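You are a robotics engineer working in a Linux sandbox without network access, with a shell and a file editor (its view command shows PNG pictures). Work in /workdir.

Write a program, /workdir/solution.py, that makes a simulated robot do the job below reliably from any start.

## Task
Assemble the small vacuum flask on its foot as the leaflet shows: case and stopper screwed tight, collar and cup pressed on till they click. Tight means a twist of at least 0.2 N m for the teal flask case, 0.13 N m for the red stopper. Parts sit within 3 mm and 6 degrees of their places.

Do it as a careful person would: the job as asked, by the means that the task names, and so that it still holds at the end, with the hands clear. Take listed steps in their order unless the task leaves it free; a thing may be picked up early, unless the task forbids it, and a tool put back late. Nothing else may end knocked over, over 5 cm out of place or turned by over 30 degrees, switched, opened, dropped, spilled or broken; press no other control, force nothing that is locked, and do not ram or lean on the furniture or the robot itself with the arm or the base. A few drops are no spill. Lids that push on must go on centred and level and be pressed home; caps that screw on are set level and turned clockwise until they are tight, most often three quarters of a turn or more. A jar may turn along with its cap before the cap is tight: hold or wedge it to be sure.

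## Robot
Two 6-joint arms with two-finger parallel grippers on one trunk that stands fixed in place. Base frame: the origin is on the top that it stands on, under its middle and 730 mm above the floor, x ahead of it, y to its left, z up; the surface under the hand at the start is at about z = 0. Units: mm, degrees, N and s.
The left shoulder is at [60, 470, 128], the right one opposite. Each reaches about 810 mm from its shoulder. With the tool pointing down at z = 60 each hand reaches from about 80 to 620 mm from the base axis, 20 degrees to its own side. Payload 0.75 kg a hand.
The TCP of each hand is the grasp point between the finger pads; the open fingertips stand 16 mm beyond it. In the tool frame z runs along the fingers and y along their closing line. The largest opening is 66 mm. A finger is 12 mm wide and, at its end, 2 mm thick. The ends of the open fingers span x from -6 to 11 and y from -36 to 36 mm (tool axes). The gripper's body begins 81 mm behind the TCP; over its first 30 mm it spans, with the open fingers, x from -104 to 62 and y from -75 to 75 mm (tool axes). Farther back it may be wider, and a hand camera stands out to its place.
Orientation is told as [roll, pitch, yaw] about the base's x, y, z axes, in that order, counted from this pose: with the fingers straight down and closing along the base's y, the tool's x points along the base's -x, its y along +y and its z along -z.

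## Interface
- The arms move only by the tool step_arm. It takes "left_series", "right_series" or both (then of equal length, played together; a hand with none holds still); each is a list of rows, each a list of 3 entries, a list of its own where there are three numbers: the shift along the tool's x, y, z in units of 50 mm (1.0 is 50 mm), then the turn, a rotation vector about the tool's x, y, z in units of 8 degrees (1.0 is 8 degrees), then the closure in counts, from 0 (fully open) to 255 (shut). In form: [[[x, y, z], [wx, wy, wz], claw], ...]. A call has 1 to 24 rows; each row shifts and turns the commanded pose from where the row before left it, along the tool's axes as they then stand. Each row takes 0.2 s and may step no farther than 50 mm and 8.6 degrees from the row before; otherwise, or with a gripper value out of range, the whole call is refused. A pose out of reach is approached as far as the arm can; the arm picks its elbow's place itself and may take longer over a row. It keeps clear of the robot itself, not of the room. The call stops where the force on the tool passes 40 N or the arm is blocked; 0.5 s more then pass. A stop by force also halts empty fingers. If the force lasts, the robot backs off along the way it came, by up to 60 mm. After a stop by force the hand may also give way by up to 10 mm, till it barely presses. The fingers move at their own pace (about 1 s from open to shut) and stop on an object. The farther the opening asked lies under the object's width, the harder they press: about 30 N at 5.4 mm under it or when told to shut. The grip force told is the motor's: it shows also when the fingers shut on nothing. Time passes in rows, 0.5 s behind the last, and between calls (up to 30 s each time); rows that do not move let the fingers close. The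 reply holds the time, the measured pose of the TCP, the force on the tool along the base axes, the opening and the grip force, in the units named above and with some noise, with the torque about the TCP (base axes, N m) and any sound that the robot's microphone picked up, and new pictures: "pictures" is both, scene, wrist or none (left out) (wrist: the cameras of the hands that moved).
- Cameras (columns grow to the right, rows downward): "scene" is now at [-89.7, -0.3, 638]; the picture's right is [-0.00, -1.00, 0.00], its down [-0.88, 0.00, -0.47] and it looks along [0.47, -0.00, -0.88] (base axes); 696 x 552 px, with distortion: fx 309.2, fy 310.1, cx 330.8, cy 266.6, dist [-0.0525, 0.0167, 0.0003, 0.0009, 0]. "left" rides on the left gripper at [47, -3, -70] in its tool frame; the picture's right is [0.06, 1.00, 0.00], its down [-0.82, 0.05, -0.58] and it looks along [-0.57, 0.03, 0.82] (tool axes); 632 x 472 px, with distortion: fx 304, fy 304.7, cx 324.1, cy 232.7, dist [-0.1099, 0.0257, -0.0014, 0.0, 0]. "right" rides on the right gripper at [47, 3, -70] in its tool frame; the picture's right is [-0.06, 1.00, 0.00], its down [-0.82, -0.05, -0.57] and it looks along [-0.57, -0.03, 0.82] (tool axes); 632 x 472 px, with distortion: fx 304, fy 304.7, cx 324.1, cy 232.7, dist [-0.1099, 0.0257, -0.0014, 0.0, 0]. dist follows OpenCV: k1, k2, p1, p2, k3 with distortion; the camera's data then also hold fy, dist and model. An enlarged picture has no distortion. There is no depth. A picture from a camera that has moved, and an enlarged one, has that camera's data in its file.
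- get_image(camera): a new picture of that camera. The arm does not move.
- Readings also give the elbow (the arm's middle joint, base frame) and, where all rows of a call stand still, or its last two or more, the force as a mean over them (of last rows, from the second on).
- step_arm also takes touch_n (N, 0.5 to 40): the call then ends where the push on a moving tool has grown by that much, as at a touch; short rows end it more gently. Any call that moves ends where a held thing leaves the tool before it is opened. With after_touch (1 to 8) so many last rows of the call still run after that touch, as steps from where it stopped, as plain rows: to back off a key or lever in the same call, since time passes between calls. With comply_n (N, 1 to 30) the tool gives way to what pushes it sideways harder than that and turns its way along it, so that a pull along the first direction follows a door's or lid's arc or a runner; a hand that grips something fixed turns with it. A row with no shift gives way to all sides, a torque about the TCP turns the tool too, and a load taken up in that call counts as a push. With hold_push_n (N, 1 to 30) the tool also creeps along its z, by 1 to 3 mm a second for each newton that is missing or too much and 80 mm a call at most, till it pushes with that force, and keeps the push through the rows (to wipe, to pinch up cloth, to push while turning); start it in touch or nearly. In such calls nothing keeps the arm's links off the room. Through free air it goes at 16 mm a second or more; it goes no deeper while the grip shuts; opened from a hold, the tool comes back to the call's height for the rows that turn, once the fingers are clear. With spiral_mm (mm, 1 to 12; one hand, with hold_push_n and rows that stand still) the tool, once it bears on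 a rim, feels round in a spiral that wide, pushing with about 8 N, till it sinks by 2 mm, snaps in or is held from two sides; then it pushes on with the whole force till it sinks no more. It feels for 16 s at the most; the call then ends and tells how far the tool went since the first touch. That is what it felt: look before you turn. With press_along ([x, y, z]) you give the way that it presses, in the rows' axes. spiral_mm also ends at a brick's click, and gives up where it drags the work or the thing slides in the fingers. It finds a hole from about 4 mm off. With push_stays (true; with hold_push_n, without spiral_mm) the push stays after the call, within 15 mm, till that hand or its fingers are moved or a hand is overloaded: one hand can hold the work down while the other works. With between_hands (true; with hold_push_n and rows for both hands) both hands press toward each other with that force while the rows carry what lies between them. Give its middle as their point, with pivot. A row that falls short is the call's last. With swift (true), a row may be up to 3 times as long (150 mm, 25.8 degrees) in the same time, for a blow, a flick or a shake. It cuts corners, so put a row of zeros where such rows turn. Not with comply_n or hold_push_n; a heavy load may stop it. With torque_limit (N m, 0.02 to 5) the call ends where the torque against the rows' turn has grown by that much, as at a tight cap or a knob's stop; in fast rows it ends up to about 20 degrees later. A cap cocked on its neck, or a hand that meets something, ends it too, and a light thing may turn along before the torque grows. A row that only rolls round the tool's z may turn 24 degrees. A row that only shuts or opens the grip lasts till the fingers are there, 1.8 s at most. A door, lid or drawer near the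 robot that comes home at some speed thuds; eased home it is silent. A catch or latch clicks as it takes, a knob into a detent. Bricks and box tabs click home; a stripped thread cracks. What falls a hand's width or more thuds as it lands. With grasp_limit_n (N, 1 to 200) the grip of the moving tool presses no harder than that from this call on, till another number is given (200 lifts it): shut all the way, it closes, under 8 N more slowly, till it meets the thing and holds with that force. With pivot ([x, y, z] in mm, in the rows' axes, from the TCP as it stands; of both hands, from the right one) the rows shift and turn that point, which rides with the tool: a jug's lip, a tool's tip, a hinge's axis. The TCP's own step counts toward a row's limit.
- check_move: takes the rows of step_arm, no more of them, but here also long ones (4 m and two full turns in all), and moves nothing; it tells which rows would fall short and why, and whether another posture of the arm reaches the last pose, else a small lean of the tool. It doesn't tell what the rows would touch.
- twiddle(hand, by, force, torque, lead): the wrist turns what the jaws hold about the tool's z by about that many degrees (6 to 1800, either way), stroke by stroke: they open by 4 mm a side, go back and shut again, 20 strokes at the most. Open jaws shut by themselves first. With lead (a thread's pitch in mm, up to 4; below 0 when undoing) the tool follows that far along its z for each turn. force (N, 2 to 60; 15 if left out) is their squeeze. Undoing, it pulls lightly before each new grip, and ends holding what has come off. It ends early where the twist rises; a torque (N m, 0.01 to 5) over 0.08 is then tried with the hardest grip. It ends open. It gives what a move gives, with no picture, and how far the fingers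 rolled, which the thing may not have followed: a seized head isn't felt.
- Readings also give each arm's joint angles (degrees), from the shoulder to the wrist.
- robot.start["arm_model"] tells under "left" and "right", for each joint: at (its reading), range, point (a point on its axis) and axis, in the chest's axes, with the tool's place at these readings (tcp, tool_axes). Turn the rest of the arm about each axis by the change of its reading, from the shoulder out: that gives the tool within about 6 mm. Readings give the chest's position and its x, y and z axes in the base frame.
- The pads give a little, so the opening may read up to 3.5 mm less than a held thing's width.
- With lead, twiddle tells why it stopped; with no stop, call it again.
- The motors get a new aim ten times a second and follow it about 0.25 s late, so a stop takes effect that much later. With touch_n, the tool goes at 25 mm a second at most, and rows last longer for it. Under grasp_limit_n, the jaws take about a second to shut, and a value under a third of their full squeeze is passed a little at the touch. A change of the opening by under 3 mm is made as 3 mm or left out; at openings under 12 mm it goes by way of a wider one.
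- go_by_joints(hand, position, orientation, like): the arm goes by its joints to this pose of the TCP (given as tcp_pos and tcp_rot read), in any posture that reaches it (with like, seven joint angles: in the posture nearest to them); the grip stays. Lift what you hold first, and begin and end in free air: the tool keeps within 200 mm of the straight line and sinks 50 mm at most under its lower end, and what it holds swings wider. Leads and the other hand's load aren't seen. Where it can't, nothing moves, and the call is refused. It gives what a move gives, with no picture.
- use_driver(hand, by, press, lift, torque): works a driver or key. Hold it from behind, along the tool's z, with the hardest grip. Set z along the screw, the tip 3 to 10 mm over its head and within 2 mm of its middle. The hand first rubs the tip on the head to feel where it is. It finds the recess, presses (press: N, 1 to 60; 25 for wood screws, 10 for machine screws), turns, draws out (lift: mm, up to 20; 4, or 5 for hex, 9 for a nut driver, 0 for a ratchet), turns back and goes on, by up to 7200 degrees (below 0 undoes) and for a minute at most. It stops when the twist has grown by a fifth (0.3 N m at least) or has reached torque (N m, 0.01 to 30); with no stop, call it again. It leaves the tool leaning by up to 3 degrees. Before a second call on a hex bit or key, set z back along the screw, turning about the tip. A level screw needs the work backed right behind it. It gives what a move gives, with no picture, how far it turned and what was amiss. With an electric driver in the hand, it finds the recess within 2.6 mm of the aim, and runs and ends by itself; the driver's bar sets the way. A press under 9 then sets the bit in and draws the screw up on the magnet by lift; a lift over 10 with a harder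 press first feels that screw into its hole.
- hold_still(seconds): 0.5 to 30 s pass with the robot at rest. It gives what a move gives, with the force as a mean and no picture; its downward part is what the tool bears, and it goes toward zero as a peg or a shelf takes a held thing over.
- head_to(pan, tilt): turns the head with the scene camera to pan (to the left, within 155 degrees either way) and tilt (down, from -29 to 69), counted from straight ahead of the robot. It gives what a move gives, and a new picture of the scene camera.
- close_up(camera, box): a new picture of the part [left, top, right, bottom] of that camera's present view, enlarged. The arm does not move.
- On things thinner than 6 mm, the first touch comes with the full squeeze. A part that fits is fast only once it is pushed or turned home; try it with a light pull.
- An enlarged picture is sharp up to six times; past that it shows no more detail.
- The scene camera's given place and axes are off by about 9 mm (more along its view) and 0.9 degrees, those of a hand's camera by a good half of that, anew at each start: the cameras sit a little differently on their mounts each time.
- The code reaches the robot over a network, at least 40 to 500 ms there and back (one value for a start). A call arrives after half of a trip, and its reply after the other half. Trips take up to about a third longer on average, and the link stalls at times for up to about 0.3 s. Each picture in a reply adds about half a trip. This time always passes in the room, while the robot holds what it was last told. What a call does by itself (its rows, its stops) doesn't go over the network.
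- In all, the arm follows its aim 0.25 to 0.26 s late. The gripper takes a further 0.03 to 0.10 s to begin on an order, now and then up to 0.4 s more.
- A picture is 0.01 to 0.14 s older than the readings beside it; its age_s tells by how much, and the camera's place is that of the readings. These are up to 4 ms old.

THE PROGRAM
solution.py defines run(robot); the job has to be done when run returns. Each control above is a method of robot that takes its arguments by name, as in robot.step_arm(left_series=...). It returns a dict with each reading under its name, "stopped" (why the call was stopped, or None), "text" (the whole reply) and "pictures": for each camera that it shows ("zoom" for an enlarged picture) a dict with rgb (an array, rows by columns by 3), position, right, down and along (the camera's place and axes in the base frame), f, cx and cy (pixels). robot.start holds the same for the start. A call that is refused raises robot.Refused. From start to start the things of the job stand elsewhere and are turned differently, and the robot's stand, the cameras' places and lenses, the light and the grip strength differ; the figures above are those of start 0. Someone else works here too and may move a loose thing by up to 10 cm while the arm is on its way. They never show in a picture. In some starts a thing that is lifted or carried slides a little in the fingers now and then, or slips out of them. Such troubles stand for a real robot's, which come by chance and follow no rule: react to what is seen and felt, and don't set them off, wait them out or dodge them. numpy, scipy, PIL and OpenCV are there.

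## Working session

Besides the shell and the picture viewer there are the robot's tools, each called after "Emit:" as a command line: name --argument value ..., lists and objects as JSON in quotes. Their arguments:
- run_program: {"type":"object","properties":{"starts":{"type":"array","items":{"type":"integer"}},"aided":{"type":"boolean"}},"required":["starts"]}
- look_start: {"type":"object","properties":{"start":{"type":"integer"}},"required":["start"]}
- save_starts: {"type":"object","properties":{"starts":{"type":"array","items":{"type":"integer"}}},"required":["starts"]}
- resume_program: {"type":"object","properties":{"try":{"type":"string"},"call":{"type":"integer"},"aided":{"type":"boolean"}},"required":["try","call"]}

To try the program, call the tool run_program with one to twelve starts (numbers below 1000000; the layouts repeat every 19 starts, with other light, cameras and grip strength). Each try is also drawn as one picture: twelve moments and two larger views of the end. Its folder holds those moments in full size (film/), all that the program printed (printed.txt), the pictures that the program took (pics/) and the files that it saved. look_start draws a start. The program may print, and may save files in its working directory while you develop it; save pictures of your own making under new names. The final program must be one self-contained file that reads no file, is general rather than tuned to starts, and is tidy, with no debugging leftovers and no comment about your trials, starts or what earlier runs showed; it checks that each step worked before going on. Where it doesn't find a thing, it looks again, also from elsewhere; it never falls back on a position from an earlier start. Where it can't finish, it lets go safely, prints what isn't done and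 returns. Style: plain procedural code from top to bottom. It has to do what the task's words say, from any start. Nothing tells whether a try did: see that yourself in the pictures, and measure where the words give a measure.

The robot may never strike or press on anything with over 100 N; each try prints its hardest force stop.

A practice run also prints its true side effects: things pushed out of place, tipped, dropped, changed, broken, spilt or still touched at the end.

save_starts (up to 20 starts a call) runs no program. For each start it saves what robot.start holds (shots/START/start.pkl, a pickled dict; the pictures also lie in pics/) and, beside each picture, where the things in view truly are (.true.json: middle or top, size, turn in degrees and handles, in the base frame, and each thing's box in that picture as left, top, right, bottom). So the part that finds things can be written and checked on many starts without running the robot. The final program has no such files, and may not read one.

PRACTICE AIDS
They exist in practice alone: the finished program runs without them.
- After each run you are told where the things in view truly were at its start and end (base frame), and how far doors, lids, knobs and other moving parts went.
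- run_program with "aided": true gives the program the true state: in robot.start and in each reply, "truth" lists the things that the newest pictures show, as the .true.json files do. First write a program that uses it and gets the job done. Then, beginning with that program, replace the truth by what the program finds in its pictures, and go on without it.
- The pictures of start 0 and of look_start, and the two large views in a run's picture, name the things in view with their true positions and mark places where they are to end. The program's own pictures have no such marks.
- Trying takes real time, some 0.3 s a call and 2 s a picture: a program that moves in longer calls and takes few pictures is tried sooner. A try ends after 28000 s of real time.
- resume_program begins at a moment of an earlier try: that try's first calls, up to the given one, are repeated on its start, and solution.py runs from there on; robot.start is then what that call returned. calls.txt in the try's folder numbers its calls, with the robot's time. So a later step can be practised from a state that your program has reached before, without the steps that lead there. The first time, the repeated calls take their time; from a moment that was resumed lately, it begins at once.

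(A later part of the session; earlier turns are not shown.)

Emit:
run_program --starts '[140,141,142,143,144,145,146,147,148,149,150,151]'

```text
start 140: the program ran to its end; ended at 1183 s after 662 calls; force stops 0; side effects: none; picture: runs/077_start140/film.png
truly, at the start (base frame, mm): black liner cushion middle [165.0, -90.0, 10.0], turned -92.0 degrees; silvered glass liner middle [230.0, 158.0, 24.0], turned 121.0 degrees; orange shoulder ring middle [362.0, 373.0, 7.0], turned -160.0 degrees; white mouth seal middle [414.0, 268.0, 6.0], turned -89.0 degrees; teal flask case middle [350.0, -78.0, 24.0], turned 111.0 degrees; cream pouring collar middle [446.0, 68.0, 11.0], turned 93.0 degrees; red stopper middle [194.0, -257.0, 15.0], turned -67.0 degrees; cream cup middle [310.0, -170.0, 29.0], turned 175.0 degrees; flask foot middle [300.0, 30.0, 16.0], turned -90.0 degrees; flask leaflet middle [607.0, -6.0, 133.0], turned -85.0 degrees
truly, at the end (base frame, mm): teal flask case middle [300.0, 42.0, 105.0], turned -90.0 degrees; cream cup middle [300.0, 30.0, 194.0], turned -163.0 degrees; burnt flower die middle [270.0, 640.0, 16.0], turned -90.0 degrees; silver foil guide middle [310.0, 820.0, 40.0], turned -90.0 degrees; new flower die middle [310.0, 820.0, 32.0], turned -90.0 degrees; black die frame middle [310.0, 820.0, 29.0], turned -90.0 degrees
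The flask is assembled.

start 141: the program ran to its end; ended at 1114 s after 681 calls; force stops 0; side effects: none; picture: runs/077_start141/film.png
truly, at the start (base frame, mm): black liner cushion middle [237.0, -204.0, 10.0], turned 153.0 degrees; silvered glass liner middle [474.0, -205.0, 24.0], turned -136.0 degrees; orange shoulder ring middle [309.0, 160.0, 7.0], turned 65.0 degrees; white mouth seal middle [195.0, -89.0, 6.0], turned 118.0 degrees; teal flask case middle [472.0, 68.0, 24.0], turned 167.0 degrees; cream pouring collar middle [291.0, -309.0, 11.0], turned 167.0 degrees; red stopper middle [337.0, -171.0, 15.0], turned -171.0 degrees; cream cup middle [457.0, -96.0, 29.0], turned -90.0 degrees; flask foot middle [300.0, -70.0, 16.0], turned -90.0 degrees; flask leaflet middle [627.0, -62.0, 133.0], turned -91.0 degrees
truly, at the end (base frame, mm): teal flask case middle [300.0, -58.0, 105.0], turned -89.0 degrees; cream pouring collar middle [300.0, -70.0, 193.0], turned 130.0 degrees; red stopper middle [300.0, -70.0, 203.0], turned 83.0 degrees; cream cup middle [300.0, -70.0, 194.0], turned -100.0 degrees; burnt flower die middle [270.0, 540.0, 16.0], turned -90.0 degrees; silver foil guide middle [310.0, 720.0, 40.0], turned -90.0 degrees; new flower die middle [310.0, 720.0, 32.0], turned -90.0 degrees; black die frame middle [310.0, 720.0, 29.0], turned -90.0 degrees
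The flask is assembled.

start 142: the program ran to its end; ended at 1018 s after 645 calls; force stops 0; side effects: none; picture: runs/077_start142/film.png
truly, at the start (base frame, mm): black liner cushion middle [133.0, -94.0, 10.0], turned -51.0 degrees; silvered glass liner middle [393.0, -210.0, 24.0], turned 30.0 degrees; orange shoulder ring middle [149.0, 198.0, 7.0], turned -176.0 degrees; white mouth seal middle [431.0, 142.0, 6.0], turned 178.0 degrees; teal flask case middle [394.0, 15.0, 24.0], turned -27.0 degrees; cream pouring collar middle [181.0, -249.0, 11.0], turned 40.0 degrees; red stopper middle [194.0, -385.0, 15.0], turned -162.0 degrees; cream cup middle [361.0, -395.0, 29.0], turned -35.0 degrees; flask foot middle [250.0, -120.0, 16.0], turned -90.0 degrees; flask leaflet middle [574.0, -120.0, 133.0], turned -90.0 degrees
truly, at the end (base frame, mm): teal flask case middle [251.0, -108.0, 105.0], turned -93.0 degrees; cream pouring collar middle [250.0, -119.0, 193.0], turned -21.0 degrees; red stopper middle [250.0, -119.0, 203.0], turned 116.0 degrees; cream cup middle [250.0, -120.0, 194.0], turned 0.0 degrees; burnt flower die middle [220.0, 490.0, 16.0], turned -90.0 degrees; silver foil guide middle [260.0, 670.0, 40.0], turned -90.0 degrees; new flower die middle [260.0, 670.0, 32.0], turned -90.0 degrees; black die frame middle [260.0, 670.0, 29.0], turned -90.0 degrees; foil head leaflet middle [573.0, 670.0, 133.0], turned -90.0 degrees; flask foot middle [250.0, -120.0, 16.0], turned -91.0 degrees
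Trouble: the cushion is not where it was.
Trouble: the cup slipped out of the fingers.
The flask is assembled.

start 143: the program ran to its end; ended at 1176 s after 653 calls; force stops 0; side effects: none; picture: runs/077_start143/film.png
truly, at the start (base frame, mm): black liner cushion middle [395.0, -143.0, 10.0], turned -42.0 degrees; silvered glass liner middle [215.0, 184.0, 24.0], turned 86.0 degrees; orange shoulder ring middle [384.0, 121.0, 7.0], turned -108.0 degrees; white mouth seal middle [122.0, -61.0, 6.0], turned -114.0 degrees; teal flask case middle [210.0, -276.0, 24.0], turned 112.0 degrees; cream pouring collar middle [373.0, -230.0, 11.0], turned 108.0 degrees; red stopper middle [118.0, -143.0, 15.0], turned 114.0 degrees; cream cup middle [362.0, -53.0, 29.0], turned -139.0 degrees; flask foot middle [250.0, -70.0, 16.0], turned -90.0 degrees; flask leaflet middle [562.0, -112.0, 133.0], turned -90.0 degrees
truly, at the end (base frame, mm): teal flask case middle [250.0, -58.0, 105.0], turned -89.0 degrees; cream pouring collar middle [250.0, -70.0, 193.0], turned 78.0 degrees; red stopper middle [250.0, -70.0, 203.0], turned 53.0 degrees; cream cup middle [250.0, -70.0, 194.0], turned 154.0 degrees; burnt flower die middle [220.0, 540.0, 16.0], turned -90.0 degrees; silver foil guide middle [260.0, 720.0, 40.0], turned -90.0 degrees; new flower die middle [260.0, 720.0, 32.0], turned -90.0 degrees; black die frame middle [260.0, 720.0, 29.0], turned -90.0 degrees; foil head leaflet middle [574.0, 720.0, 133.0], turned -90.0 degrees
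Trouble: the stopper slipped out of the fingers.
The flask is assembled.

start 144: the program ran to its end; ended at 1016 s after 610 calls; force stops 0; side effects: none; picture: runs/077_start144/film.png
truly, at the start (base frame, mm): black liner cushion middle [438.0, 195.0, 10.0], turned -3.0 degrees; silvered glass liner middle [301.0, 190.0, 24.0], turned -32.0 degrees; orange shoulder ring middle [190.0, 195.0, 7.0], turned 155.0 degrees; white mouth seal middle [411.0, -57.0, 6.0], turned -137.0 degrees; teal flask case middle [391.0, -193.0, 24.0], turned -180.0 degrees; cream pouring collar middle [428.0, 66.0, 11.0], turned 49.0 degrees; red stopper middle [261.0, -100.0, 15.0], turned -53.0 degrees; cream cup middle [139.0, 43.0, 29.0], turned -112.0 degrees; flask foot middle [300.0, 30.0, 16.0], turned -90.0 degrees; flask leaflet middle [624.0, 30.0, 133.0], turned -90.0 degrees
truly, at the end (base frame, mm): teal flask case middle [299.0, 42.0, 105.0], turned -88.0 degrees; cream cup middle [300.0, 30.0, 194.0], turned -50.0 degrees; burnt flower die middle [270.0, 640.0, 16.0], turned -90.0 degrees
Trouble: the seal is not where it was.
The flask is assembled.

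start 145: the program ran to its end; ended at 1147 s after 672 calls; force stops 0; side effects: none; picture: runs/077_start145/film.png
truly, at the start (base frame, mm): black liner cushion middle [137.0, 228.0, 10.0], turned 5.0 degrees; silvered glass liner middle [347.0, -49.0, 24.0], turned -83.0 degrees; orange shoulder ring middle [217.0, 306.0, 7.0], turned -24.0 degrees; white mouth seal middle [355.0, 207.0, 6.0], turned 86.0 degrees; teal flask case middle [145.0, -93.0, 24.0], turned 49.0 degrees; cream pouring collar middle [94.0, 124.0, 11.0], turned 23.0 degrees; red stopper middle [260.0, -287.0, 15.0], turned 125.0 degrees; cream cup middle [121.0, -232.0, 29.0], turned -12.0 degrees; flask leaflet middle [524.0, 30.0, 133.0], turned -90.0 degrees; flask foot middle [200.0, 30.0, 16.0], turned -90.0 degrees; burnt flower die middle [170.0, 640.0, 16.0], turned -90.0 degrees
truly, at the end (base frame, mm): teal flask case middle [200.0, 42.0, 105.0], turned -89.0 degrees; cream cup middle [200.0, 30.0, 194.0], turned -69.0 degrees; burnt flower die middle [170.0, 640.0, 16.0], turned -90.0 degrees
Trouble: the stopper slipped out of the fingers.
The flask is assembled.

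start 146: the program ran to its end; ended at 1032 s after 622 calls; force stops 0; side effects: none; picture: runs/077_start146/film.png
truly, at the start (base frame, mm): black liner cushion middle [201.0, 39.0, 10.0], turned -145.0 degrees; silvered glass liner middle [240.0, 175.0, 24.0], turned 40.0 degrees; orange shoulder ring middle [442.0, 157.0, 7.0], turned 101.0 degrees; white mouth seal middle [251.0, 305.0, 6.0], turned -87.0 degrees; teal flask case middle [391.0, -18.0, 25.0], turned -19.0 degrees; cream pouring collar middle [229.0, -116.0, 11.0], turned 6.0 degrees; red stopper middle [331.0, -137.0, 15.0], turned -84.0 degrees; cream cup middle [298.0, -249.0, 29.0], turned -23.0 degrees; flask foot middle [300.0, -20.0, 16.0], turned -90.0 degrees; flask leaflet middle [607.0, -92.0, 133.0], turned -95.0 degrees
truly, at the end (base frame, mm): teal flask case middle [299.0, -8.0, 105.0], turned -86.0 degrees; cream pouring collar middle [300.0, -20.0, 193.0], turned -86.0 degrees; red stopper middle [300.0, -20.0, 203.0], turned -141.0 degrees; cream cup middle [300.0, -20.0, 194.0], turned 1.0 degrees; burnt flower die middle [270.0, 590.0, 16.0], turned -90.0 degrees; silver foil guide middle [310.0, 770.0, 40.0], turned -90.0 degrees; new flower die middle [310.0, 770.0, 32.0], turned -90.0 degrees; black die frame middle [310.0, 770.0, 29.0], turned -90.0 degrees
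Trouble: the liner sits askew.
The flask is assembled.

start 147: the program ran to its end; ended at 1296 s after 675 calls; force stops 0; side effects: none; picture: runs/077_start147/film.png
truly, at the start (base frame, mm): black liner cushion middle [204.0, 194.0, 10.0], turned 111.0 degrees; silvered glass liner middle [379.0, 279.0, 24.0], turned -127.0 degrees; orange shoulder ring middle [376.0, 141.0, 7.0], turned 163.0 degrees; white mouth seal middle [274.0, 366.0, 6.0], turned -103.0 degrees; teal flask case middle [397.0, 9.0, 24.0], turned -156.0 degrees; cream pouring collar middle [95.0, 147.0, 11.0], turned -8.0 degrees; red stopper middle [282.0, -140.0, 15.0], turned 10.0 degrees; cream cup middle [20.0, -106.0, 29.0], turned -156.0 degrees; flask foot middle [250.0, 80.0, 16.0], turned -90.0 degrees; flask leaflet middle [575.0, 62.0, 133.0], turned -91.0 degrees
truly, at the end (base frame, mm): teal flask case middle [251.0, 92.0, 105.0], turned -93.0 degrees; cream cup middle [250.0, 80.0, 194.0], turned 147.0 degrees; burnt flower die middle [220.0, 690.0, 16.0], turned -90.0 degrees
Trouble: the ring is not where it was.
Trouble: the cup can't be brought to its seat from how it lies.
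Trouble: the cup can't be brought to its seat from how it lies.
The flask is assembled.

start 148: the program ran to its end; ended at 1081 s after 600 calls; force stops 0; side effects: none; picture: runs/077_start148/film.png
truly, at the start (base frame, mm): black liner cushion middle [342.0, 315.0, 10.0], turned 42.0 degrees; silvered glass liner middle [159.0, -27.0, 24.0], turned -139.0 degrees; orange shoulder ring middle [475.0, 181.0, 7.0], turned 105.0 degrees; white mouth seal middle [435.0, 32.0, 6.0], turned 125.0 degrees; teal flask case middle [413.0, -186.0, 24.0], turned 28.0 degrees; cream pouring collar middle [297.0, -305.0, 11.0], turned -61.0 degrees; red stopper middle [195.0, -139.0, 15.0], turned -94.0 degrees; cream cup middle [292.0, -164.0, 29.0], turned 118.0 degrees; flask foot middle [300.0, 30.0, 16.0], turned -90.0 degrees; flask leaflet middle [620.0, 46.0, 133.0], turned -90.0 degrees
truly, at the end (base frame, mm): teal flask case middle [300.0, 42.0, 105.0], turned -91.0 degrees; cream cup middle [300.0, 30.0, 194.0], turned 135.0 degrees; burnt flower die middle [270.0, 640.0, 16.0], turned -90.0 degrees; silver foil guide middle [310.0, 820.0, 40.0], turned -90.0 degrees; new flower die middle [310.0, 820.0, 32.0], turned -90.0 degrees; black die frame middle [310.0, 820.0, 29.0], turned -90.0 degrees
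The flask is assembled.

start 149: the program ran to its end; ended at 1257 s after 659 calls; force stops 0; side effects: none; picture: runs/077_start149/film.png
truly, at the start (base frame, mm): black liner cushion middle [179.0, -15.0, 10.0], turned 92.0 degrees; silvered glass liner middle [63.0, 121.0, 24.0], turned -115.0 degrees; orange shoulder ring middle [221.0, 293.0, 7.0], turned 73.0 degrees; white mouth seal middle [361.0, 315.0, 6.0], turned -137.0 degrees; teal flask case middle [369.0, -68.0, 24.0], turned 138.0 degrees; cream pouring collar middle [317.0, -234.0, 11.0], turned 53.0 degrees; red stopper middle [208.0, -104.0, 15.0], turned 133.0 degrees; cream cup middle [396.0, 121.0, 29.0], turned -7.0 degrees; flask foot middle [250.0, 80.0, 16.0], turned -90.0 degrees; flask leaflet middle [565.0, 96.0, 133.0], turned -90.0 degrees
truly, at the end (base frame, mm): teal flask case middle [250.0, 92.0, 105.0], turned -89.0 degrees; cream cup middle [250.0, 80.0, 194.0], turned -14.0 degrees; burnt flower die middle [220.0, 690.0, 16.0], turned -90.0 degrees
Trouble: the ring is not where it was.
The flask is assembled.

start 150: the program ran to its end; ended at 1046 s after 607 calls; force stops 0; side effects: none; picture: runs/077_start150/film.png
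truly, at the start (base frame, mm): black liner cushion middle [416.0, 137.0, 10.0], turned -169.0 degrees; silvered glass liner middle [168.0, 223.0, 24.0], turned -179.0 degrees; orange shoulder ring middle [150.0, 71.0, 7.0], turned 149.0 degrees; white mouth seal middle [336.0, 35.0, 6.0], turned -4.0 degrees; teal flask case middle [370.0, -107.0, 24.0], turned -15.0 degrees; cream pouring collar middle [284.0, -294.0, 11.0], turned 155.0 degrees; red stopper middle [233.0, -200.0, 15.0], turned 87.0 degrees; cream cup middle [131.0, -52.0, 29.0], turned -11.0 degrees; flask foot middle [250.0, -20.0, 16.0], turned -90.0 degrees; flask leaflet middle [573.0, -22.0, 133.0], turned -89.0 degrees
truly, at the end (base frame, mm): teal flask case middle [249.0, -8.0, 105.0], turned -87.0 degrees; cream pouring collar middle [250.0, -19.0, 193.0], turned 166.0 degrees; red stopper middle [250.0, -19.0, 203.0], turned 94.0 degrees; cream cup middle [250.0, -19.0, 195.0], turned -1.0 degrees; burnt flower die middle [220.0, 590.0, 16.0], turned -90.0 degrees; silver foil guide middle [260.0, 770.0, 40.0], turned -90.0 degrees; new flower die middle [260.0, 770.0, 32.0], turned -90.0 degrees; black die frame middle [260.0, 770.0, 29.0], turned -90.0 degrees
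The flask is assembled.

start 151: the program ran to its end; ended at 1258 s after 779 calls; force stops 0; side effects: none; picture: runs/077_start151/film.png
truly, at the start (base frame, mm): black liner cushion middle [454.0, 178.0, 10.0], turned -127.0 degrees; silvered glass liner middle [242.0, 243.0, 24.0], turned -22.0 degrees; orange shoulder ring middle [187.0, 89.0, 7.0], turned -158.0 degrees; white mouth seal middle [319.0, 363.0, 6.0], turned 166.0 degrees; teal flask case middle [398.0, -166.0, 24.0], turned 97.0 degrees; cream pouring collar middle [106.0, -23.0, 11.0], turned -13.0 degrees; red stopper middle [256.0, -196.0, 15.0], turned 161.0 degrees; cream cup middle [137.0, -109.0, 29.0], turned -94.0 degrees; flask foot middle [300.0, 30.0, 16.0], turned -90.0 degrees; flask leaflet middle [615.0, 33.0, 133.0], turned -87.0 degrees
truly, at the end (base frame, mm): teal flask case middle [301.0, 42.0, 105.0], turned -92.0 degrees; cream pouring collar middle [300.0, 30.0, 193.0], turned 19.0 degrees; red stopper middle [300.0, 30.0, 203.0], turned 60.0 degrees; cream cup middle [300.0, 30.0, 195.0], turned 178.0 degrees; burnt flower die middle [270.0, 640.0, 16.0], turned -90.0 degrees; silver foil guide middle [310.0, 820.0, 40.0], turned -90.0 degrees; new flower die middle [310.0, 820.0, 32.0], turned -90.0 degrees; black die frame middle [310.0, 820.0, 29.0], turned -90.0 degrees
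Trouble: the cushion is not where it was.
Trouble: the seal slipped out of the fingers.
Trouble: the seal slipped out of the fingers.
Trouble: the seal slipped out of the fingers.
Trouble: the seal slipped out of the fingers.
The flask is assembled.
```

```bash
cd /workdir && sed -n 1,620p solution.py
```

```text
"""Assemble the small vacuum flask on its foot.

Everything is measured by matching the outlines of known shapes to the edges in the
pictures. One Kalman filter holds the poses of the parts, the places of the cameras and
the errors of both arms, so every picture also refines the calibration.

Units are mm and degrees. A pose is a 4 x 4 matrix in the base frame. A part's own frame
has its origin in the middle of its lower end and z along its axis, as it sits in the flask.
"""
import warnings
from contextlib import suppress
from copy import copy, deepcopy
from functools import lru_cache
from itertools import chain, islice, product
from types import SimpleNamespace

import cv2
import numpy as np
from numpy.linalg import inv, norm
from scipy.optimize import minimize
from scipy.sparse.csgraph import dijkstra
from scipy.spatial.transform import Rotation

HANDS = ("left", "right")
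PARTS = ("cushion", "liner", "ring", "seal", "case", "collar", "stopper", "cup")
SOFT = ("cushion", "seal")
FLAT = ("cushion", "ring", "seal")
LONG = ("liner", "case")

# Sections (radius, height) of the round things, counter-clockwise.
PROFILE = {
    "foot": [(0, 5), (33.5, 5), (33.5, 17.2), (24.95, 17.2), (24.95, 26.6), (21.85, 26.6),
             (20.6, 25.3), (20.6, 16.5), (0, 16.5)],
    "stand": [(0, 0), (31, 0), (31, 42), (24.5, 42), (24.5, 15), (0, 15)],
    "cushion": [(6.9, 0), (18.5, 0), (20, 1.5), (20, 18), (19, 19), (11, 19), (6.9, 15)],
    "liner": [(0, 0), (2.3, 0), (5, 6), (5.8, 13.5), (17, 13.5), (21.3, 16.5), (23.5, 22),
              (23.5, 117), (22, 120.3), (15.6, 128), (14.6, 130.5), (14.6, 151), (12, 151),
              (12, 130), (0, 130)],
    "ring": [(21, 0), (25.5, 0), (25.5, 9), (23, 13), (15.55, 13), (15.55, 5.1)],
    "seal": [(15.7, 0), (19, 0), (19, 10), (18, 11), (11.5, 11), (11.5, 8.3), (15.7, 8.3)],
    "case": [(27, 0), (29.5, 0), (29.5, 147), (28.5, 148), (26, 148), (26, 157.2), (22.45, 161),
             (22.45, 176), (18.5, 176), (17, 174.6), (17, 157), (24, 146), (27, 144)],
    "collar": [(12.9, 0), (16.05, 0), (16.05, 11), (23, 11), (24.5, 21), (14.9, 21),
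               (12.9, 19)],
    "stopper": [(0, 0), (12, 0), (12, 13), (18.5, 13), (18.5, 28), (17.5, 29), (0, 29)],
    "cup": [(27, 0), (29.5, 0), (29.5, 41.5), (24.4, 58), (0, 58), (0, 55), (22, 55), (27, 41)],
}
RADIUS = {name: max(r for r, z in section) for name, section in PROFILE.items()}
HEIGHT = {name: max(z for r, z in section) for name, section in PROFILE.items()}

# The middle line of the case's handle. It is set down pointing to the left, less the little
# that the three turns of the thread fall short. When the case lies, the handle props it.
HANDLE = np.array([(r * np.cos(np.radians(89)), r * np.sin(np.radians(89)), z) for r, z in
                   ((30, 52), (44, 52.5), (48.7, 60), (48.7, 121.5), (44, 129), (30, 129.6))])
PROPPED = -150

# The tilts at which a thing can rest on the table; at the first it is laid out.
RESTS = {"foot": (0,), "stand": (0,), "cushion": (0, 180, 90), "liner": (90, 180),
         "ring": (0, 180, 90), "seal": (0, 180, 90), "case": (90, 0, 180),
         "collar": (0, 180, 57.7, 85), "stopper": (0, 180, 63.4, 90), "cup": (0, 180, 90, 105)}

# For each part: what it goes on, its height over the table when it is home, and how much
# higher it is when it rests there loosely and when the two first meet.
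SEAT = {"cushion": ("foot", 17.3, 0, 9.3), "liner": ("cushion", 23, 0, 13.5),
        "ring": ("liner", 145.5, 0, 28.5), "seal": ("liner", 166.3, 0, 8),
        "case": ("foot", 18, 8, 160), "collar": ("case", 183, 1.3, 11),
        "stopper": ("collar", 189.5, 10, 14.5), "cup": ("collar", 166, 1.5, 53)}

# The plate under the foot and its four clamps, as (low corner, high corner).
PLATE = np.array([[(-50, -55, 0), (50, 55, 5)],
                  [(33.2, -12, 5), (44, 12, 14.2)], [(-44, -12, 5), (-33.2, 12, 14.2)],
                  [(-12, 33.2, 5), (12, 44, 14.2)], [(-12, -44, 5), (12, -33.2, 14.2)]])
# The next workplace on the table, which is not ours to touch, as boxes from the foot.
NEXT_DOOR = np.array([[(-100, 570, 0), (220, 1000, 60)], [(220, 560, 0), (500, 1000, 270)]])


# ---------------------------------------------------------------- poses

def frame(place=(0, 0, 0), turn=(0, 0, 0)):
    """The pose with this position and rotation vector."""
    pose = np.eye(4)
    pose[:3, :3] = cv2.Rodrigues(np.radians(np.array(turn, float)))[0]
    pose[:3, 3] = place
    return pose


def nudged(pose, step):
    """The pose after a shift and a turn along its own axes."""
    return pose @ frame(step[:3], step[3:])


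def gap(start, end):
    """The shift and turn, along the first pose's axes, that lead to the second."""
    step = inv(start) @ end
    return np.r_[step[:3, 3], Rotation.from_matrix(step[:3, :3]).as_rotvec(degrees=True)]


def apply(pose, points):
    return np.asarray(points, float) @ pose[:3, :3].T + pose[:3, 3]


def box_corners(box):
    return list(product(*box.T))


def lifted(pose, height):
    return frame((0, 0, height)) @ pose


def spun(pose, turn):
    return pose @ frame(turn=(0, 0, turn))


def angle(a, b):
    return np.degrees(np.arccos(np.clip(np.dot(a, b) / (norm(a) * norm(b)), -1, 1)))


def tilt_of(pose):
    return angle(pose[:3, 2], (0, 0, 1))


# ---------------------------------------------------------------- the arms

SHOULDER = {"left": np.array([60.0, 470, 128]), "right": np.array([60.0, -470, 128])}
JOINT_SIGN = {"left": np.array([-1, 1, 1, -1, 1, -1]), "right": np.ones(6)}
JOINT_AXIS = np.eye(3)[[2, 1, 1, 0, 1, 0]]
JOINT_STEP = np.array([(0, 0, 0), (0, 0, 0), (59.55, 0, 300), (300, 0, 0), (0, 0, 0), (0, 0, 0)])
# The camera's post with its socket, and the arms' sockets, as (one end, other end, radius).
TRUNK = [((0, 0, 0), (0, 0, 10), 58), ((0, 0, 10), (0, 0, 55), 45),
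         ((0, 0, 55), (-120, 0, 450), 24),
         ((60, 470, 0), (60, 470, 15), 115), ((60, -470, 0), (60, -470, 15), 115),
         ((60, 470, 15), (60, 470, 150), 75), ((60, -470, 15), (60, -470, 150), 75)]
REACH = 597
FLANGE = frame((199.8, 0, 0), (0, 90, 0))
DOWN = frame(turn=(0, 180, 0))

# A finger's cross-sections (z, least x, most x, thickness), and the gripper's body as boxes.
FINGER = np.array([(16.5, -1, 8.5, 2), (6, -5.5, 10.5, 8), (-12, -12, 13, 16), (-45, -20, 20, 26),
                   (-81, -25, 25, 32)])
PALM = np.array([[(-35, -75, -111), (35, 75, -81)], [(-104, -35, -140), (0, 35, -85)],
                 [(-40, -35, -200), (40, 35, -111)], [(35, -25, -105), (62, 25, -65)]])

# Midway between the fingertips.
PAD = np.array([3.3, 0, 16])

# The joint ranges in use. They keep the elbows off the trunk and the room beside the table,
# and bent: an elbow that is stretched straight can swing through and jam at its stop.
JOINT_LOW = np.array([-40, -28, 27, -150, 12, -171])
JOINT_HIGH = np.array([75.5, 66, 170, 150, 122, 171])


def link_poses(hand, joints):
    """The poses of the six joints and of the tool."""
    pose, poses = frame(SHOULDER[hand]), []
    turns = JOINT_SIGN[hand] * joints - [0, 0, 90, 0, 0, 0]
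    for step, axis, turn in zip(JOINT_STEP, JOINT_AXIS, turns):
        pose = pose @ frame(step, axis * turn)
        poses.append(pose)
    return poses + [pose @ FLANGE]


def joints_for(hand, tool):
    """The joint angles that put the tool there; the arm stretches toward what is too far."""
    wrist = tool[:3, 3] - FLANGE[0, 3] * tool[:3, 2] - SHOULDER[hand]
    upper, fore, far = norm(JOINT_STEP[2]), JOINT_STEP[3, 0], norm(wrist)
    at_shoulder, at_elbow = np.degrees(np.arccos(np.clip(
        [(upper ** 2 + far ** 2 - fore ** 2) / (2 * upper * far),
         (upper ** 2 + fore ** 2 - far ** 2) / (2 * upper * fore)], -1, 1)))
    crank = angle(JOINT_STEP[2], (0, 0, 1))
    waist = np.degrees(np.arctan2(wrist[1], wrist[0]))
    shoulder = angle(wrist, (0, 0, 1)) - at_shoulder - crank
    elbow = 180 - at_elbow + crank
    forearm = frame(turn=(0, 0, waist)) @ frame(turn=(0, shoulder + elbow - 90, 0))
    rest = forearm[:3, :3].T @ tool[:3, :3] @ FLANGE[:3, :3].T
    roll, bend, spin = np.degrees([np.arctan2(rest[1, 0], -rest[2, 0]),
                                   np.arccos(np.clip(rest[0, 0], -1, 1)),
                                   np.arctan2(rest[0, 1], rest[0, 2])])
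    return JOINT_SIGN[hand] * np.array([waist, shoulder, elbow, roll, bend, spin])


def backed(hand, tool, distance):
    """The tool drawn back along its fingers, leaning toward the shoulder if out of reach."""
    tool = tool @ frame((0, 0, -distance))
    for _ in range(12):
        shoulder = apply(inv(tool), SHOULDER[hand])
        if norm(shoulder + [0, 0, FLANGE[0, 3]]) < REACH:
            break
        tool = tool @ frame(turn=np.cross(shoulder, (0, 0, 1)) / norm(shoulder[:2]))
    return tool


def joint_loads(hand, joints):
    """The pull of gravity on each joint, in units of roughly the forearm's."""
    poses = link_poses(hand, joints)
    masses = ((2, 0.3, poses[2][:3, 3]), (3, 0.7, poses[3][:3, 3]),
              (6, 0.5, apply(poses[6], (-20, 0, 0))))
    loads = np.zeros(6)
    for j in range(6):
        axis = poses[j][:3, :3] @ JOINT_AXIS[j] * JOINT_SIGN[hand][j]
        arm = sum(mass * (place - poses[j][:3, 3]) for link, mass, place in masses if link > j)
        loads[j] = (axis[1] * arm[0] - axis[0] * arm[1]) / 300
    return loads


def joint_errors(hand, joints, errors):
    """How far the true joint angles lie from those read: offsets, flex and a local rest."""
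    return errors[:6] + errors[6:12] * joint_loads(hand, joints) + errors[12:]


def hand_boxes(opening):
    """The gripper as boxes in the tool frame: eight for the fingers, then its body."""
    fingers = []
    for (far, *_), (near, x0, x1, thick) in zip(FINGER, FINGER[1:]):
        fingers += [[(x0, opening / 2, near), (x1, opening / 2 + thick, far)],
                    [(x0, -opening / 2 - thick, near), (x1, -opening / 2, far)]]
    return np.r_[fingers, PALM]


def leaning(tilt, heading=0):
    """A tool pointing down, then tilted toward the heading; above 0 its camera goes under."""
    return frame(turn=(0, 0, heading)) @ frame(turn=(0, -tilt, 0)) @ DOWN


# ---------------------------------------------------------------- the estimate

ARM_ERRORS = np.r_[np.zeros(6), 0, 0.45, -0.6, 2.5, 2, 0, np.zeros(6)]
ARM_DOUBT = np.r_[2, 2, 2, 4, 2, 2, 0, 0.3, 0.5, 1.2, 1, 0, 0.04, 0.04, 0.05, 0.12, 0.1, 0.1]


def new_job(robot):
    """All that is known: readings, poses with their parents, and their joint covariance."""
    job = SimpleNamespace(
        robot=robot, slot={}, pose={}, parent={}, tool={}, joints={}, opening={}, aim={},
        claw={hand: 0 for hand in HANDS}, errors={hand: ARM_ERRORS.copy() for hand in HANDS},
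        lens={}, tiles=[], leaflet=None, calibrated=[], done=[], last={}, upset={}, failed=[],
        vacant=[], grasp=None, held_width=0, clicks=0)
    size = 0
    for name in HANDS + ("left camera", "right camera", "scene camera", *PROFILE):
        count = len(ARM_ERRORS) if name in HANDS else 6
        job.slot[name] = np.arange(size, size + count)
        size += count
    job.cover = np.zeros((size, size))
    take_readings(job, robot.start)
    for hand in HANDS:
        doubt_arm(job, hand)
        put_camera(job, hand, robot.start["pictures"][hand])
        job.aim[hand] = None
    return job


def doubt_arm(job, hand):
    """Take an arm's errors to be as uncertain as before any picture."""
    job.cover[job.slot[hand]] = job.cover[:, job.slot[hand]] = 0
    job.cover[job.slot[hand], job.slot[hand]] = ARM_DOUBT ** 2


def imagined(job):
    """A copy of what is known, to try something out on."""
    return SimpleNamespace(**{key: value if key in ("robot", "reply", "lens") else deepcopy(value)
                              for key, value in vars(job).items()})


def camera_pose(picture):
    pose = frame(picture["position"])
    axes = np.column_stack([picture["right"], picture["down"], picture["along"]])
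    pose[:3, :3] = Rotation.from_matrix(axes).as_matrix()
    return pose


def take_readings(job, reply):
    """Note where the arms are; their local errors are forgotten as far as they have moved."""
    for hand in HANDS:
        tool = frame(reply[hand + "_tcp_pos"])
        turn = Rotation.from_euler("xyz", reply[hand + "_tcp_rot"], degrees=True)
        tool[:3, :3] = turn.as_matrix() @ DOWN[:3, :3]
        joints = joints_for(hand, tool)
        keep = np.exp(-(norm(joints - job.joints.get(hand, joints)) / 50) ** 1.5)
        local = job.slot[hand][12:]
        job.errors[hand][12:] *= keep
        job.cover[local] *= keep
        job.cover[:, local] *= keep
        job.cover[local, local] += (1 - keep ** 2) * ARM_DOUBT[12:] ** 2
        job.tool[hand], job.joints[hand] = tool, joints
        job.opening[hand] = reply[hand + "_opening"]
    job.reply = reply


def put(job, name, parent, pose, doubt):
    """Believe that a thing is at this pose on its parent, give or take the doubt."""
    job.pose[name], job.parent[name] = pose, parent
    job.cover[job.slot[name]] = job.cover[:, job.slot[name]] = 0
    loosen(job, name, doubt)


def put_camera(job, hand, picture, shift=(0, 0, 0)):
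    """Believe that a hand's camera sits about where its newest picture says, or shifted so."""
    mount = frame(shift) @ inv(job.tool[hand]) @ camera_pose(picture)
    put(job, hand + " camera", hand, mount, [4.5, 4.5, 4.5, 0.6, 0.6, 0.6])


def spin(job, name, turn):
    """Believe that a thing is turned so much farther about its axis."""
    slot, back = job.slot[name], np.kron(np.eye(2), frame(turn=(0, 0, -turn))[:3, :3])
    job.pose[name] = spun(job.pose[name], turn)
    job.cover[slot] = back @ job.cover[slot]
    job.cover[:, slot] = job.cover[:, slot] @ back.T


def last_place(job, name):
    return middle(name, where(job, name)) if name in job.pose else job.last.get(name)


def forget(job, name):
    job.last[name] = last_place(job, name)
    del job.pose[name], job.parent[name]


def lose(job, part):
    """Note that a part may now lie anywhere and any way up, and how its axis last stood."""
    job.upset[part] = where(job, part)[:3, 2]
    forget(job, part)
    if part in job.done:
        job.done.remove(part)


def load_of(job, hand):
    return next((part for part in PARTS if job.parent.get(part) == hand), None)


def loosen(job, name, doubt):
    """Allow for shifts and turns of this size.

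    A part in a hand moves about the pads, a loose one about its middle along the table's
    axes, and anything else about its own origin.
    """
    pose = about = job.pose[name]
    if name in PROFILE and job.parent[name] in HANDS:
        about = frame(PAD / 2)
    elif name in PROFILE and job.parent[name] is None:
        about = frame(middle(name, pose))
    between = inv(pose) @ about
    turn, root = between[:3, :3], np.zeros((6, 6))
    root[:3, :3] = root[3:, 3:] = turn
    root[:3, 3:] = np.radians(np.cross(between[:3, 3], turn.T).T)
    job.cover[np.ix_(job.slot[name], job.slot[name])] += root * np.square(doubt) @ root.T


def middle(name, pose):
    return apply(pose, (0, 0, HEIGHT[name] / 2))


def end_for_end(name, pose):
    """The pose of a thing that is turned round on the table, about its middle."""
    return frame(middle(name, pose), (0, 0, 180)) @ frame(-middle(name, pose)) @ pose


def upright(name, pose):
    """The pose of a thing that stands straight, with its top in the same place."""
    return frame(apply(pose, (0, 0, HEIGHT[name])) - [0, 0, HEIGHT[name]])


def tool_at(job, hand, joints, change=0):
    """The true pose of the tool when the joints read so."""
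    return link_poses(hand, joints + joint_errors(hand, joints, job.errors[hand] + change))[6]


def reading_for(job, hand, tool):
    """What the joints have to read for the tool to be truly there."""
    joints = joints_for(hand, tool)
    return joints - joint_errors(hand, joints, job.errors[hand])


def where(job, name, change=None):
    """A thing's pose in the base frame, optionally after a change of the estimate."""
    if name is None:
        return np.eye(4)
    own = np.zeros(len(job.slot[name])) if change is None else change[job.slot[name]]
    if name in HANDS:
        return tool_at(job, name, job.joints[name], own)
    return where(job, job.parent[name], change) @ nudged(job.pose[name], own)


def relation(job, viewer, name):
    """A thing's pose as seen from another, and how that depends on the estimate."""
    pose = inv(where(job, viewer)) @ where(job, name)
    slope = np.zeros((6, len(job.cover)))
    for link in (viewer, name):
        while link is not None:
            for i in job.slot[link]:
                if job.cover[i, i] > 0:
                    change = np.zeros(len(job.cover))
                    change[i] = 0.01
                    moved = inv(where(job, viewer, change)) @ where(job, name, change)
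                    slope[:, i] = gap(pose, moved) / 0.01
            link = job.parent.get(link)
    return pose, slope


def seat_of(job, part):
    """Where a part belongs: upright, and centred on what it goes on."""
    under, home, _, _ = SEAT[part]
    x, y, _ = apply(where(job, under), (0, 0, HEIGHT[under]))
    return frame((x, y, home))


def stacked(job):
    """The parts that are on the stack, whether made fast or not, from the top down."""
    return [part for part in PARTS[::-1] if job.parent.get(part) in ("foot", *PARTS)]


def put_in_seat(job, part, height):
    under = SEAT[part][0]
    pose = inv(where(job, under)) @ lifted(seat_of(job, part), height)
    put(job, part, under, pose, [0.7, 0.7, 1, 1, 1, 0.1])


def absorb(job, fit):
    """Correct the whole estimate by what the match of one outline has shown."""
    before = fit.slope @ job.cover @ fit.slope.T + fit.shape_doubt
    after = inv(inv(before) + fit.weight)
    gain = job.cover @ fit.slope.T @ inv(before)
    change = gain @ after @ fit.pull
    job.cover -= gain @ (before - after) @ gain.T
    job.cover = (job.cover + job.cover.T) / 2
    for hand in HANDS:
        job.errors[hand] += change[job.slot[hand]]
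    for name in job.pose:
        job.pose[name] = nudged(job.pose[name], change[job.slot[name]])


# ---------------------------------------------------------------- outlines

# The edges of an open finger that its camera sees, with y counted from the pad.
FINGER_EDGES = np.array([[(8.5, 0, 16), (-1, -0.1, 15.8)], [(-1, -0.1, 15.8), (-11.7, 2.9, -12.6)],
                         [(8.3, 1.9, 17.2), (10.2, 7.85, 5.8)]])


def behind_round(section, points, eye):
    """Which points a solid of revolution hides from the eye, all in the solid's frame."""
    a = np.array(section, float)
    b = np.roll(a, -1, 0)
    px, py, pz = points.T[:, :, None]
    dx, dy, dz = (eye - points).T[:, :, None]
    flat = a[:, 1] == b[:, 1]
    with np.errstate(all="ignore"):
        t = (a[flat, 1] - pz) / dz
        r = np.hypot(px + t * dx, py + t * dy)
        hidden = ((t > 0) & (t < 1) & ((r - a[flat, 0]) * (r - b[flat, 0]) < 0)).any(1)
        a, b = a[~flat], b[~flat]
        taper = (b[:, 0] - a[:, 0]) / (b[:, 1] - a[:, 1])
        r = a[:, 0] + taper * (pz - a[:, 1])
        square, linear = dx * dx + dy * dy - (taper * dz) ** 2, px * dx + py * dy - r * taper * dz
        root = np.sqrt(linear ** 2 - square * (px * px + py * py - r * r))
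        for t in ((-linear - root) / square, (-linear + root) / square):
            z = pz + t * dz
            hidden |= ((t > 0) & (t < 1) & ((z - a[:, 1]) * (z - b[:, 1]) < 0)).any(1)
    return hidden


def behind_boxes(boxes, points, eye):
    """Which points these boxes hide from the eye."""
    t = (boxes - points[:, None, None]) / (eye - points + 1e-9)[:, None, None]
    enter, leave = t.min(2).max(2), t.max(2).min(2)
    return ((enter < leave) & (leave > 0) & (enter < 1)).any(1)


def round_edges(section, eye, spacing):
    """Points and tangents of the rims and silhouettes of a solid of revolution."""
    a = np.array(section, float)
    run = np.roll(a, -1, 0) - a
    normal = run[:, ::-1] * [1, -1] / norm(run, axis=1)[:, None]
    far, facing = np.hypot(eye[0], eye[1]), np.arctan2(eye[1], eye[0])
    rows = []
    for i, (r, z) in enumerate(a):
        if r > 0:
            turn = np.linspace(0, 2 * np.pi, int(2 * np.pi * r / spacing) + 4, endpoint=False)
            below, above = [n[0] * (far * np.cos(turn - facing) - r) + n[1] * (eye[2] - z) > 0
                            for n in (normal[i - 1], normal[i])]
            sharp = normal[i - 1] @ normal[i] < 0.75
            out = normal[i - 1] + normal[i]
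            rows += [(t, r, 0, z, 0, 1, 0, out[0], 0, out[1])
                     for t in turn[(below != above) | (below & sharp)]]
        if normal[i, 0] > 0.05:
            reach = r - normal[i, 1] * (eye[2] - z) / normal[i, 0]
            if abs(reach) < far:
                count = max(1, int(norm(run[i]) / spacing))
                rows += [(facing + side * np.arccos(reach / far), r + u * run[i, 0], 0,
                          z + u * run[i, 1], run[i, 0], 0, run[i, 1], normal[i, 0], 0, normal[i, 1])
                         for side in (-1, 1) for u in (np.arange(count) + 0.5) / count]
    rows = np.array(rows)
    turn = Rotation.from_rotvec(rows[:, :1] * [0, 0, 1])
    points, tangents, outward = (turn.apply(rows[:, k:k + 3]) for k in (1, 4, 7))
    seen = ~behind_round(section, points + 0.15 * outward, eye)
    return points[seen], tangents[seen] / norm(tangents[seen], axis=1)[:, None]


def straight_edges(lines, spacing):
    points, tangents = [], []
    for start, end in lines:
        count = int(norm(end - start) / spacing)
        points += [start + (end - start) * (k + 1) / (count + 1) for k in range(count)]
        tangents += [(end - start) / norm(end - start)] * count
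    return np.array(points), np.array(tangents)


def foot_edges(eye):
    """The level edges of the plate, its clamps and the foot's eight flats, and the boss."""
    corners = np.pi / 8 + np.pi / 4 * np.arange(8)
    flats = 35.72 * np.c_[np.cos(corners), np.sin(corners)]
    loops = [np.c_[flats, np.full(8, z)] for z in (5, 17.3)]
    loops += [np.array([(x0, y0, z), (x1, y0, z), (x1, y1, z), (x0, y1, z)])
              for (x0, y0, low), (x1, y1, high) in PLATE for z in (low, high)]
    points, tangents = straight_edges(
        [line for loop in loops for line in zip(loop, np.roll(loop, -1, 0))], 3)
    sight = (eye - points) / norm(eye - points, axis=1)[:, None]
    seen = ~behind_boxes(PLATE, points + 0.1 * sight, eye)
    seen &= ~behind_round(PROFILE["foot"], points + 0.8 * sight, eye)
    rims, along = round_edges(PROFILE["foot"], eye, 3)
    boss = rims[:, 2] > 26
    return np.r_[points[seen], rims[boss]], np.r_[tangents[seen], along[boss]]


def visible_edges(job, viewer, name, poses=None):
    """The edges of a thing, in its frame, that nothing known hides from a camera."""
    poses = poses or {other: where(job, other) for other in (*HANDS, *job.pose)}
    eye = (inv(poses[name]) @ poses[viewer])[:3, 3]
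    if name in HANDS:
        finger = FINGER_EDGES + [0, job.opening[name] / 2, 0]
        return straight_edges(np.r_[finger, finger * [1, -1, 1]], 0.7)
    if name == "foot":
        points, tangents = foot_edges(eye)
    else:
        points, tangents = round_edges(PROFILE[name], eye, 2.5 if name in LONG else 1.5)
    seen = np.ones(len(points), bool)
    for other in poses:
        into = inv(poses[other])
        there, origin = apply(into @ poses[name], points), (into @ poses[viewer])[:3, 3]
        if other in HANDS:
            boxes = hand_boxes(job.opening[other])
            seen &= ~behind_boxes(boxes[:8] if viewer.startswith(other) else boxes, there, origin)
        elif other in PROFILE and other != name:
            there += 0.3 * (origin - there) / norm(eye)
            seen &= ~behind_round(PROFILE[other], there, origin)
    return points[seen], tangents[seen]


# ---------------------------------------------------------------- matching outlines to pictures

# The share of an outline that has to meet edges; what mirrors, glares or is dark shows fewer.
LEAST_SHARE = {"liner": 0.35, "seal": 0.43, "stopper": 0.38, "cup": 0.45}


def prepared(picture, viewer):
    """A picture with what the matching needs: even noise, and edge directions."""
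    smooth = cv2.GaussianBlur(16 * np.sqrt(picture["rgb"].astype(np.float32) + 8), (0, 0), 1)
    across, down = (cv2.Sobel(smooth, cv2.CV_32F, *order) / 8 for order in ((1, 0), (0, 1)))
    doubled = np.dstack([(across ** 2 - down ** 2).sum(2), (2 * across * down).sum(2)])
    power = norm(doubled, axis=2)
    grain = max(0.5, np.sqrt(np.median(power)))
    ridges = cv2.GaussianBlur(doubled / (power + 12 * grain ** 2)[..., None], (0, 0), 1.5)
    return dict(picture, viewer=viewer, size=np.array(power.shape[::-1]), smooth=smooth,
                ridges=ridges, grain=grain)


def project(picture, points):
    """The pixels of points that are given in the camera's frame."""
    depth = np.maximum(points[..., 2], 1e-3)
    x, y = points[..., 0] / depth, points[..., 1] / depth
    k1, k2, p1, p2 = picture.get("dist", np.zeros(4))[:4]
    r2 = np.minimum(x * x + y * y, 3)
    swell = 1 + k1 * r2 + k2 * r2 * r2
    x, y = (x * swell + 2 * p1 * x * y + p2 * (r2 + 2 * x * x),
            y * swell + 2 * p2 * x * y + p1 * (r2 + 2 * y * y))
    return np.stack([picture["cx"] + picture["f"] * x,
                     picture["cy"] + picture.get("fy", picture["f"]) * y], -1)


def in_picture(picture, pose, points, margin=5):
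    local = apply(pose, points)
    pixels = project(picture, local)
    inside = (pixels > margin) & (pixels < picture["size"] - margin)
    return inside.all(-1) & (local[..., 2] > 0.5 * norm(local, axis=-1))


def drawn(picture, pose, points, tangents):
    """Pixels and normals of an outline, and how the pixels follow a step of its pose."""
    pixels = project(picture, apply(pose, points))
    by_shift = np.stack([project(picture, apply(pose, points + 0.01 * axis)) - pixels
                         for axis in np.eye(3)], -1) / 0.01
    along = (by_shift @ tangents[..., None])[..., 0]
    normals = along[:, ::-1] * [1, -1] / (norm(along, axis=1)[:, None] + 1e-9)
    by_turn = np.radians(np.cross(points[:, None], by_shift))
    return pixels, normals, np.concatenate([by_shift, by_turn], -1)


def nearest_edges(picture, pixels, normals, reach):
    """How far along each normal the likeliest edge lies, and whether there is one."""
    steps = np.arange(-reach - 2, reach + 3)
    section = 0
    for beside in (-2, 0, 2):
        at = (pixels + beside * normals[:, ::-1] * [1, -1])[:, None]
        at = (at + steps[:, None] * normals[:, None]).astype(np.float32)
        section = section + cv2.remap(picture["smooth"], at, None, cv2.INTER_LINEAR,
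                                      borderMode=cv2.BORDER_REPLICATE) / 3
    rise = norm(section[:, 2:] - section[:, :-2], axis=2) / 2 / picture["grain"]
    inner, steps = rise[:, 1:-1], steps[2:-2]
    peak = (inner >= rise[:, :-2]) & (inner > rise[:, 2:]) & (inner > 1.8)
    worth = peak * np.log1p(inner) * np.exp(-(steps / reach) ** 2)
    best, row = worth.argmax(1), np.arange(len(pixels))
    left, top, right = rise[row, best], rise[row, best + 1], rise[row, best + 2]
    fine = np.clip(0.5 * (left - right) / (left - 2 * top + right - 1e-9), -0.5, 0.5)
    return steps[best] + fine, worth[row, best] > 0


def rough_step(picture, pose, points, tangents, cover):
    """Search the whole range of likely poses for the one whose outline meets most edges."""
    pixels, normals, slope = drawn(picture, pose, points, tangents)
    size, axes = np.linalg.eigh(cover)
    root = axes * np.sqrt(size)
    slide = slope.mean(0) @ root
```

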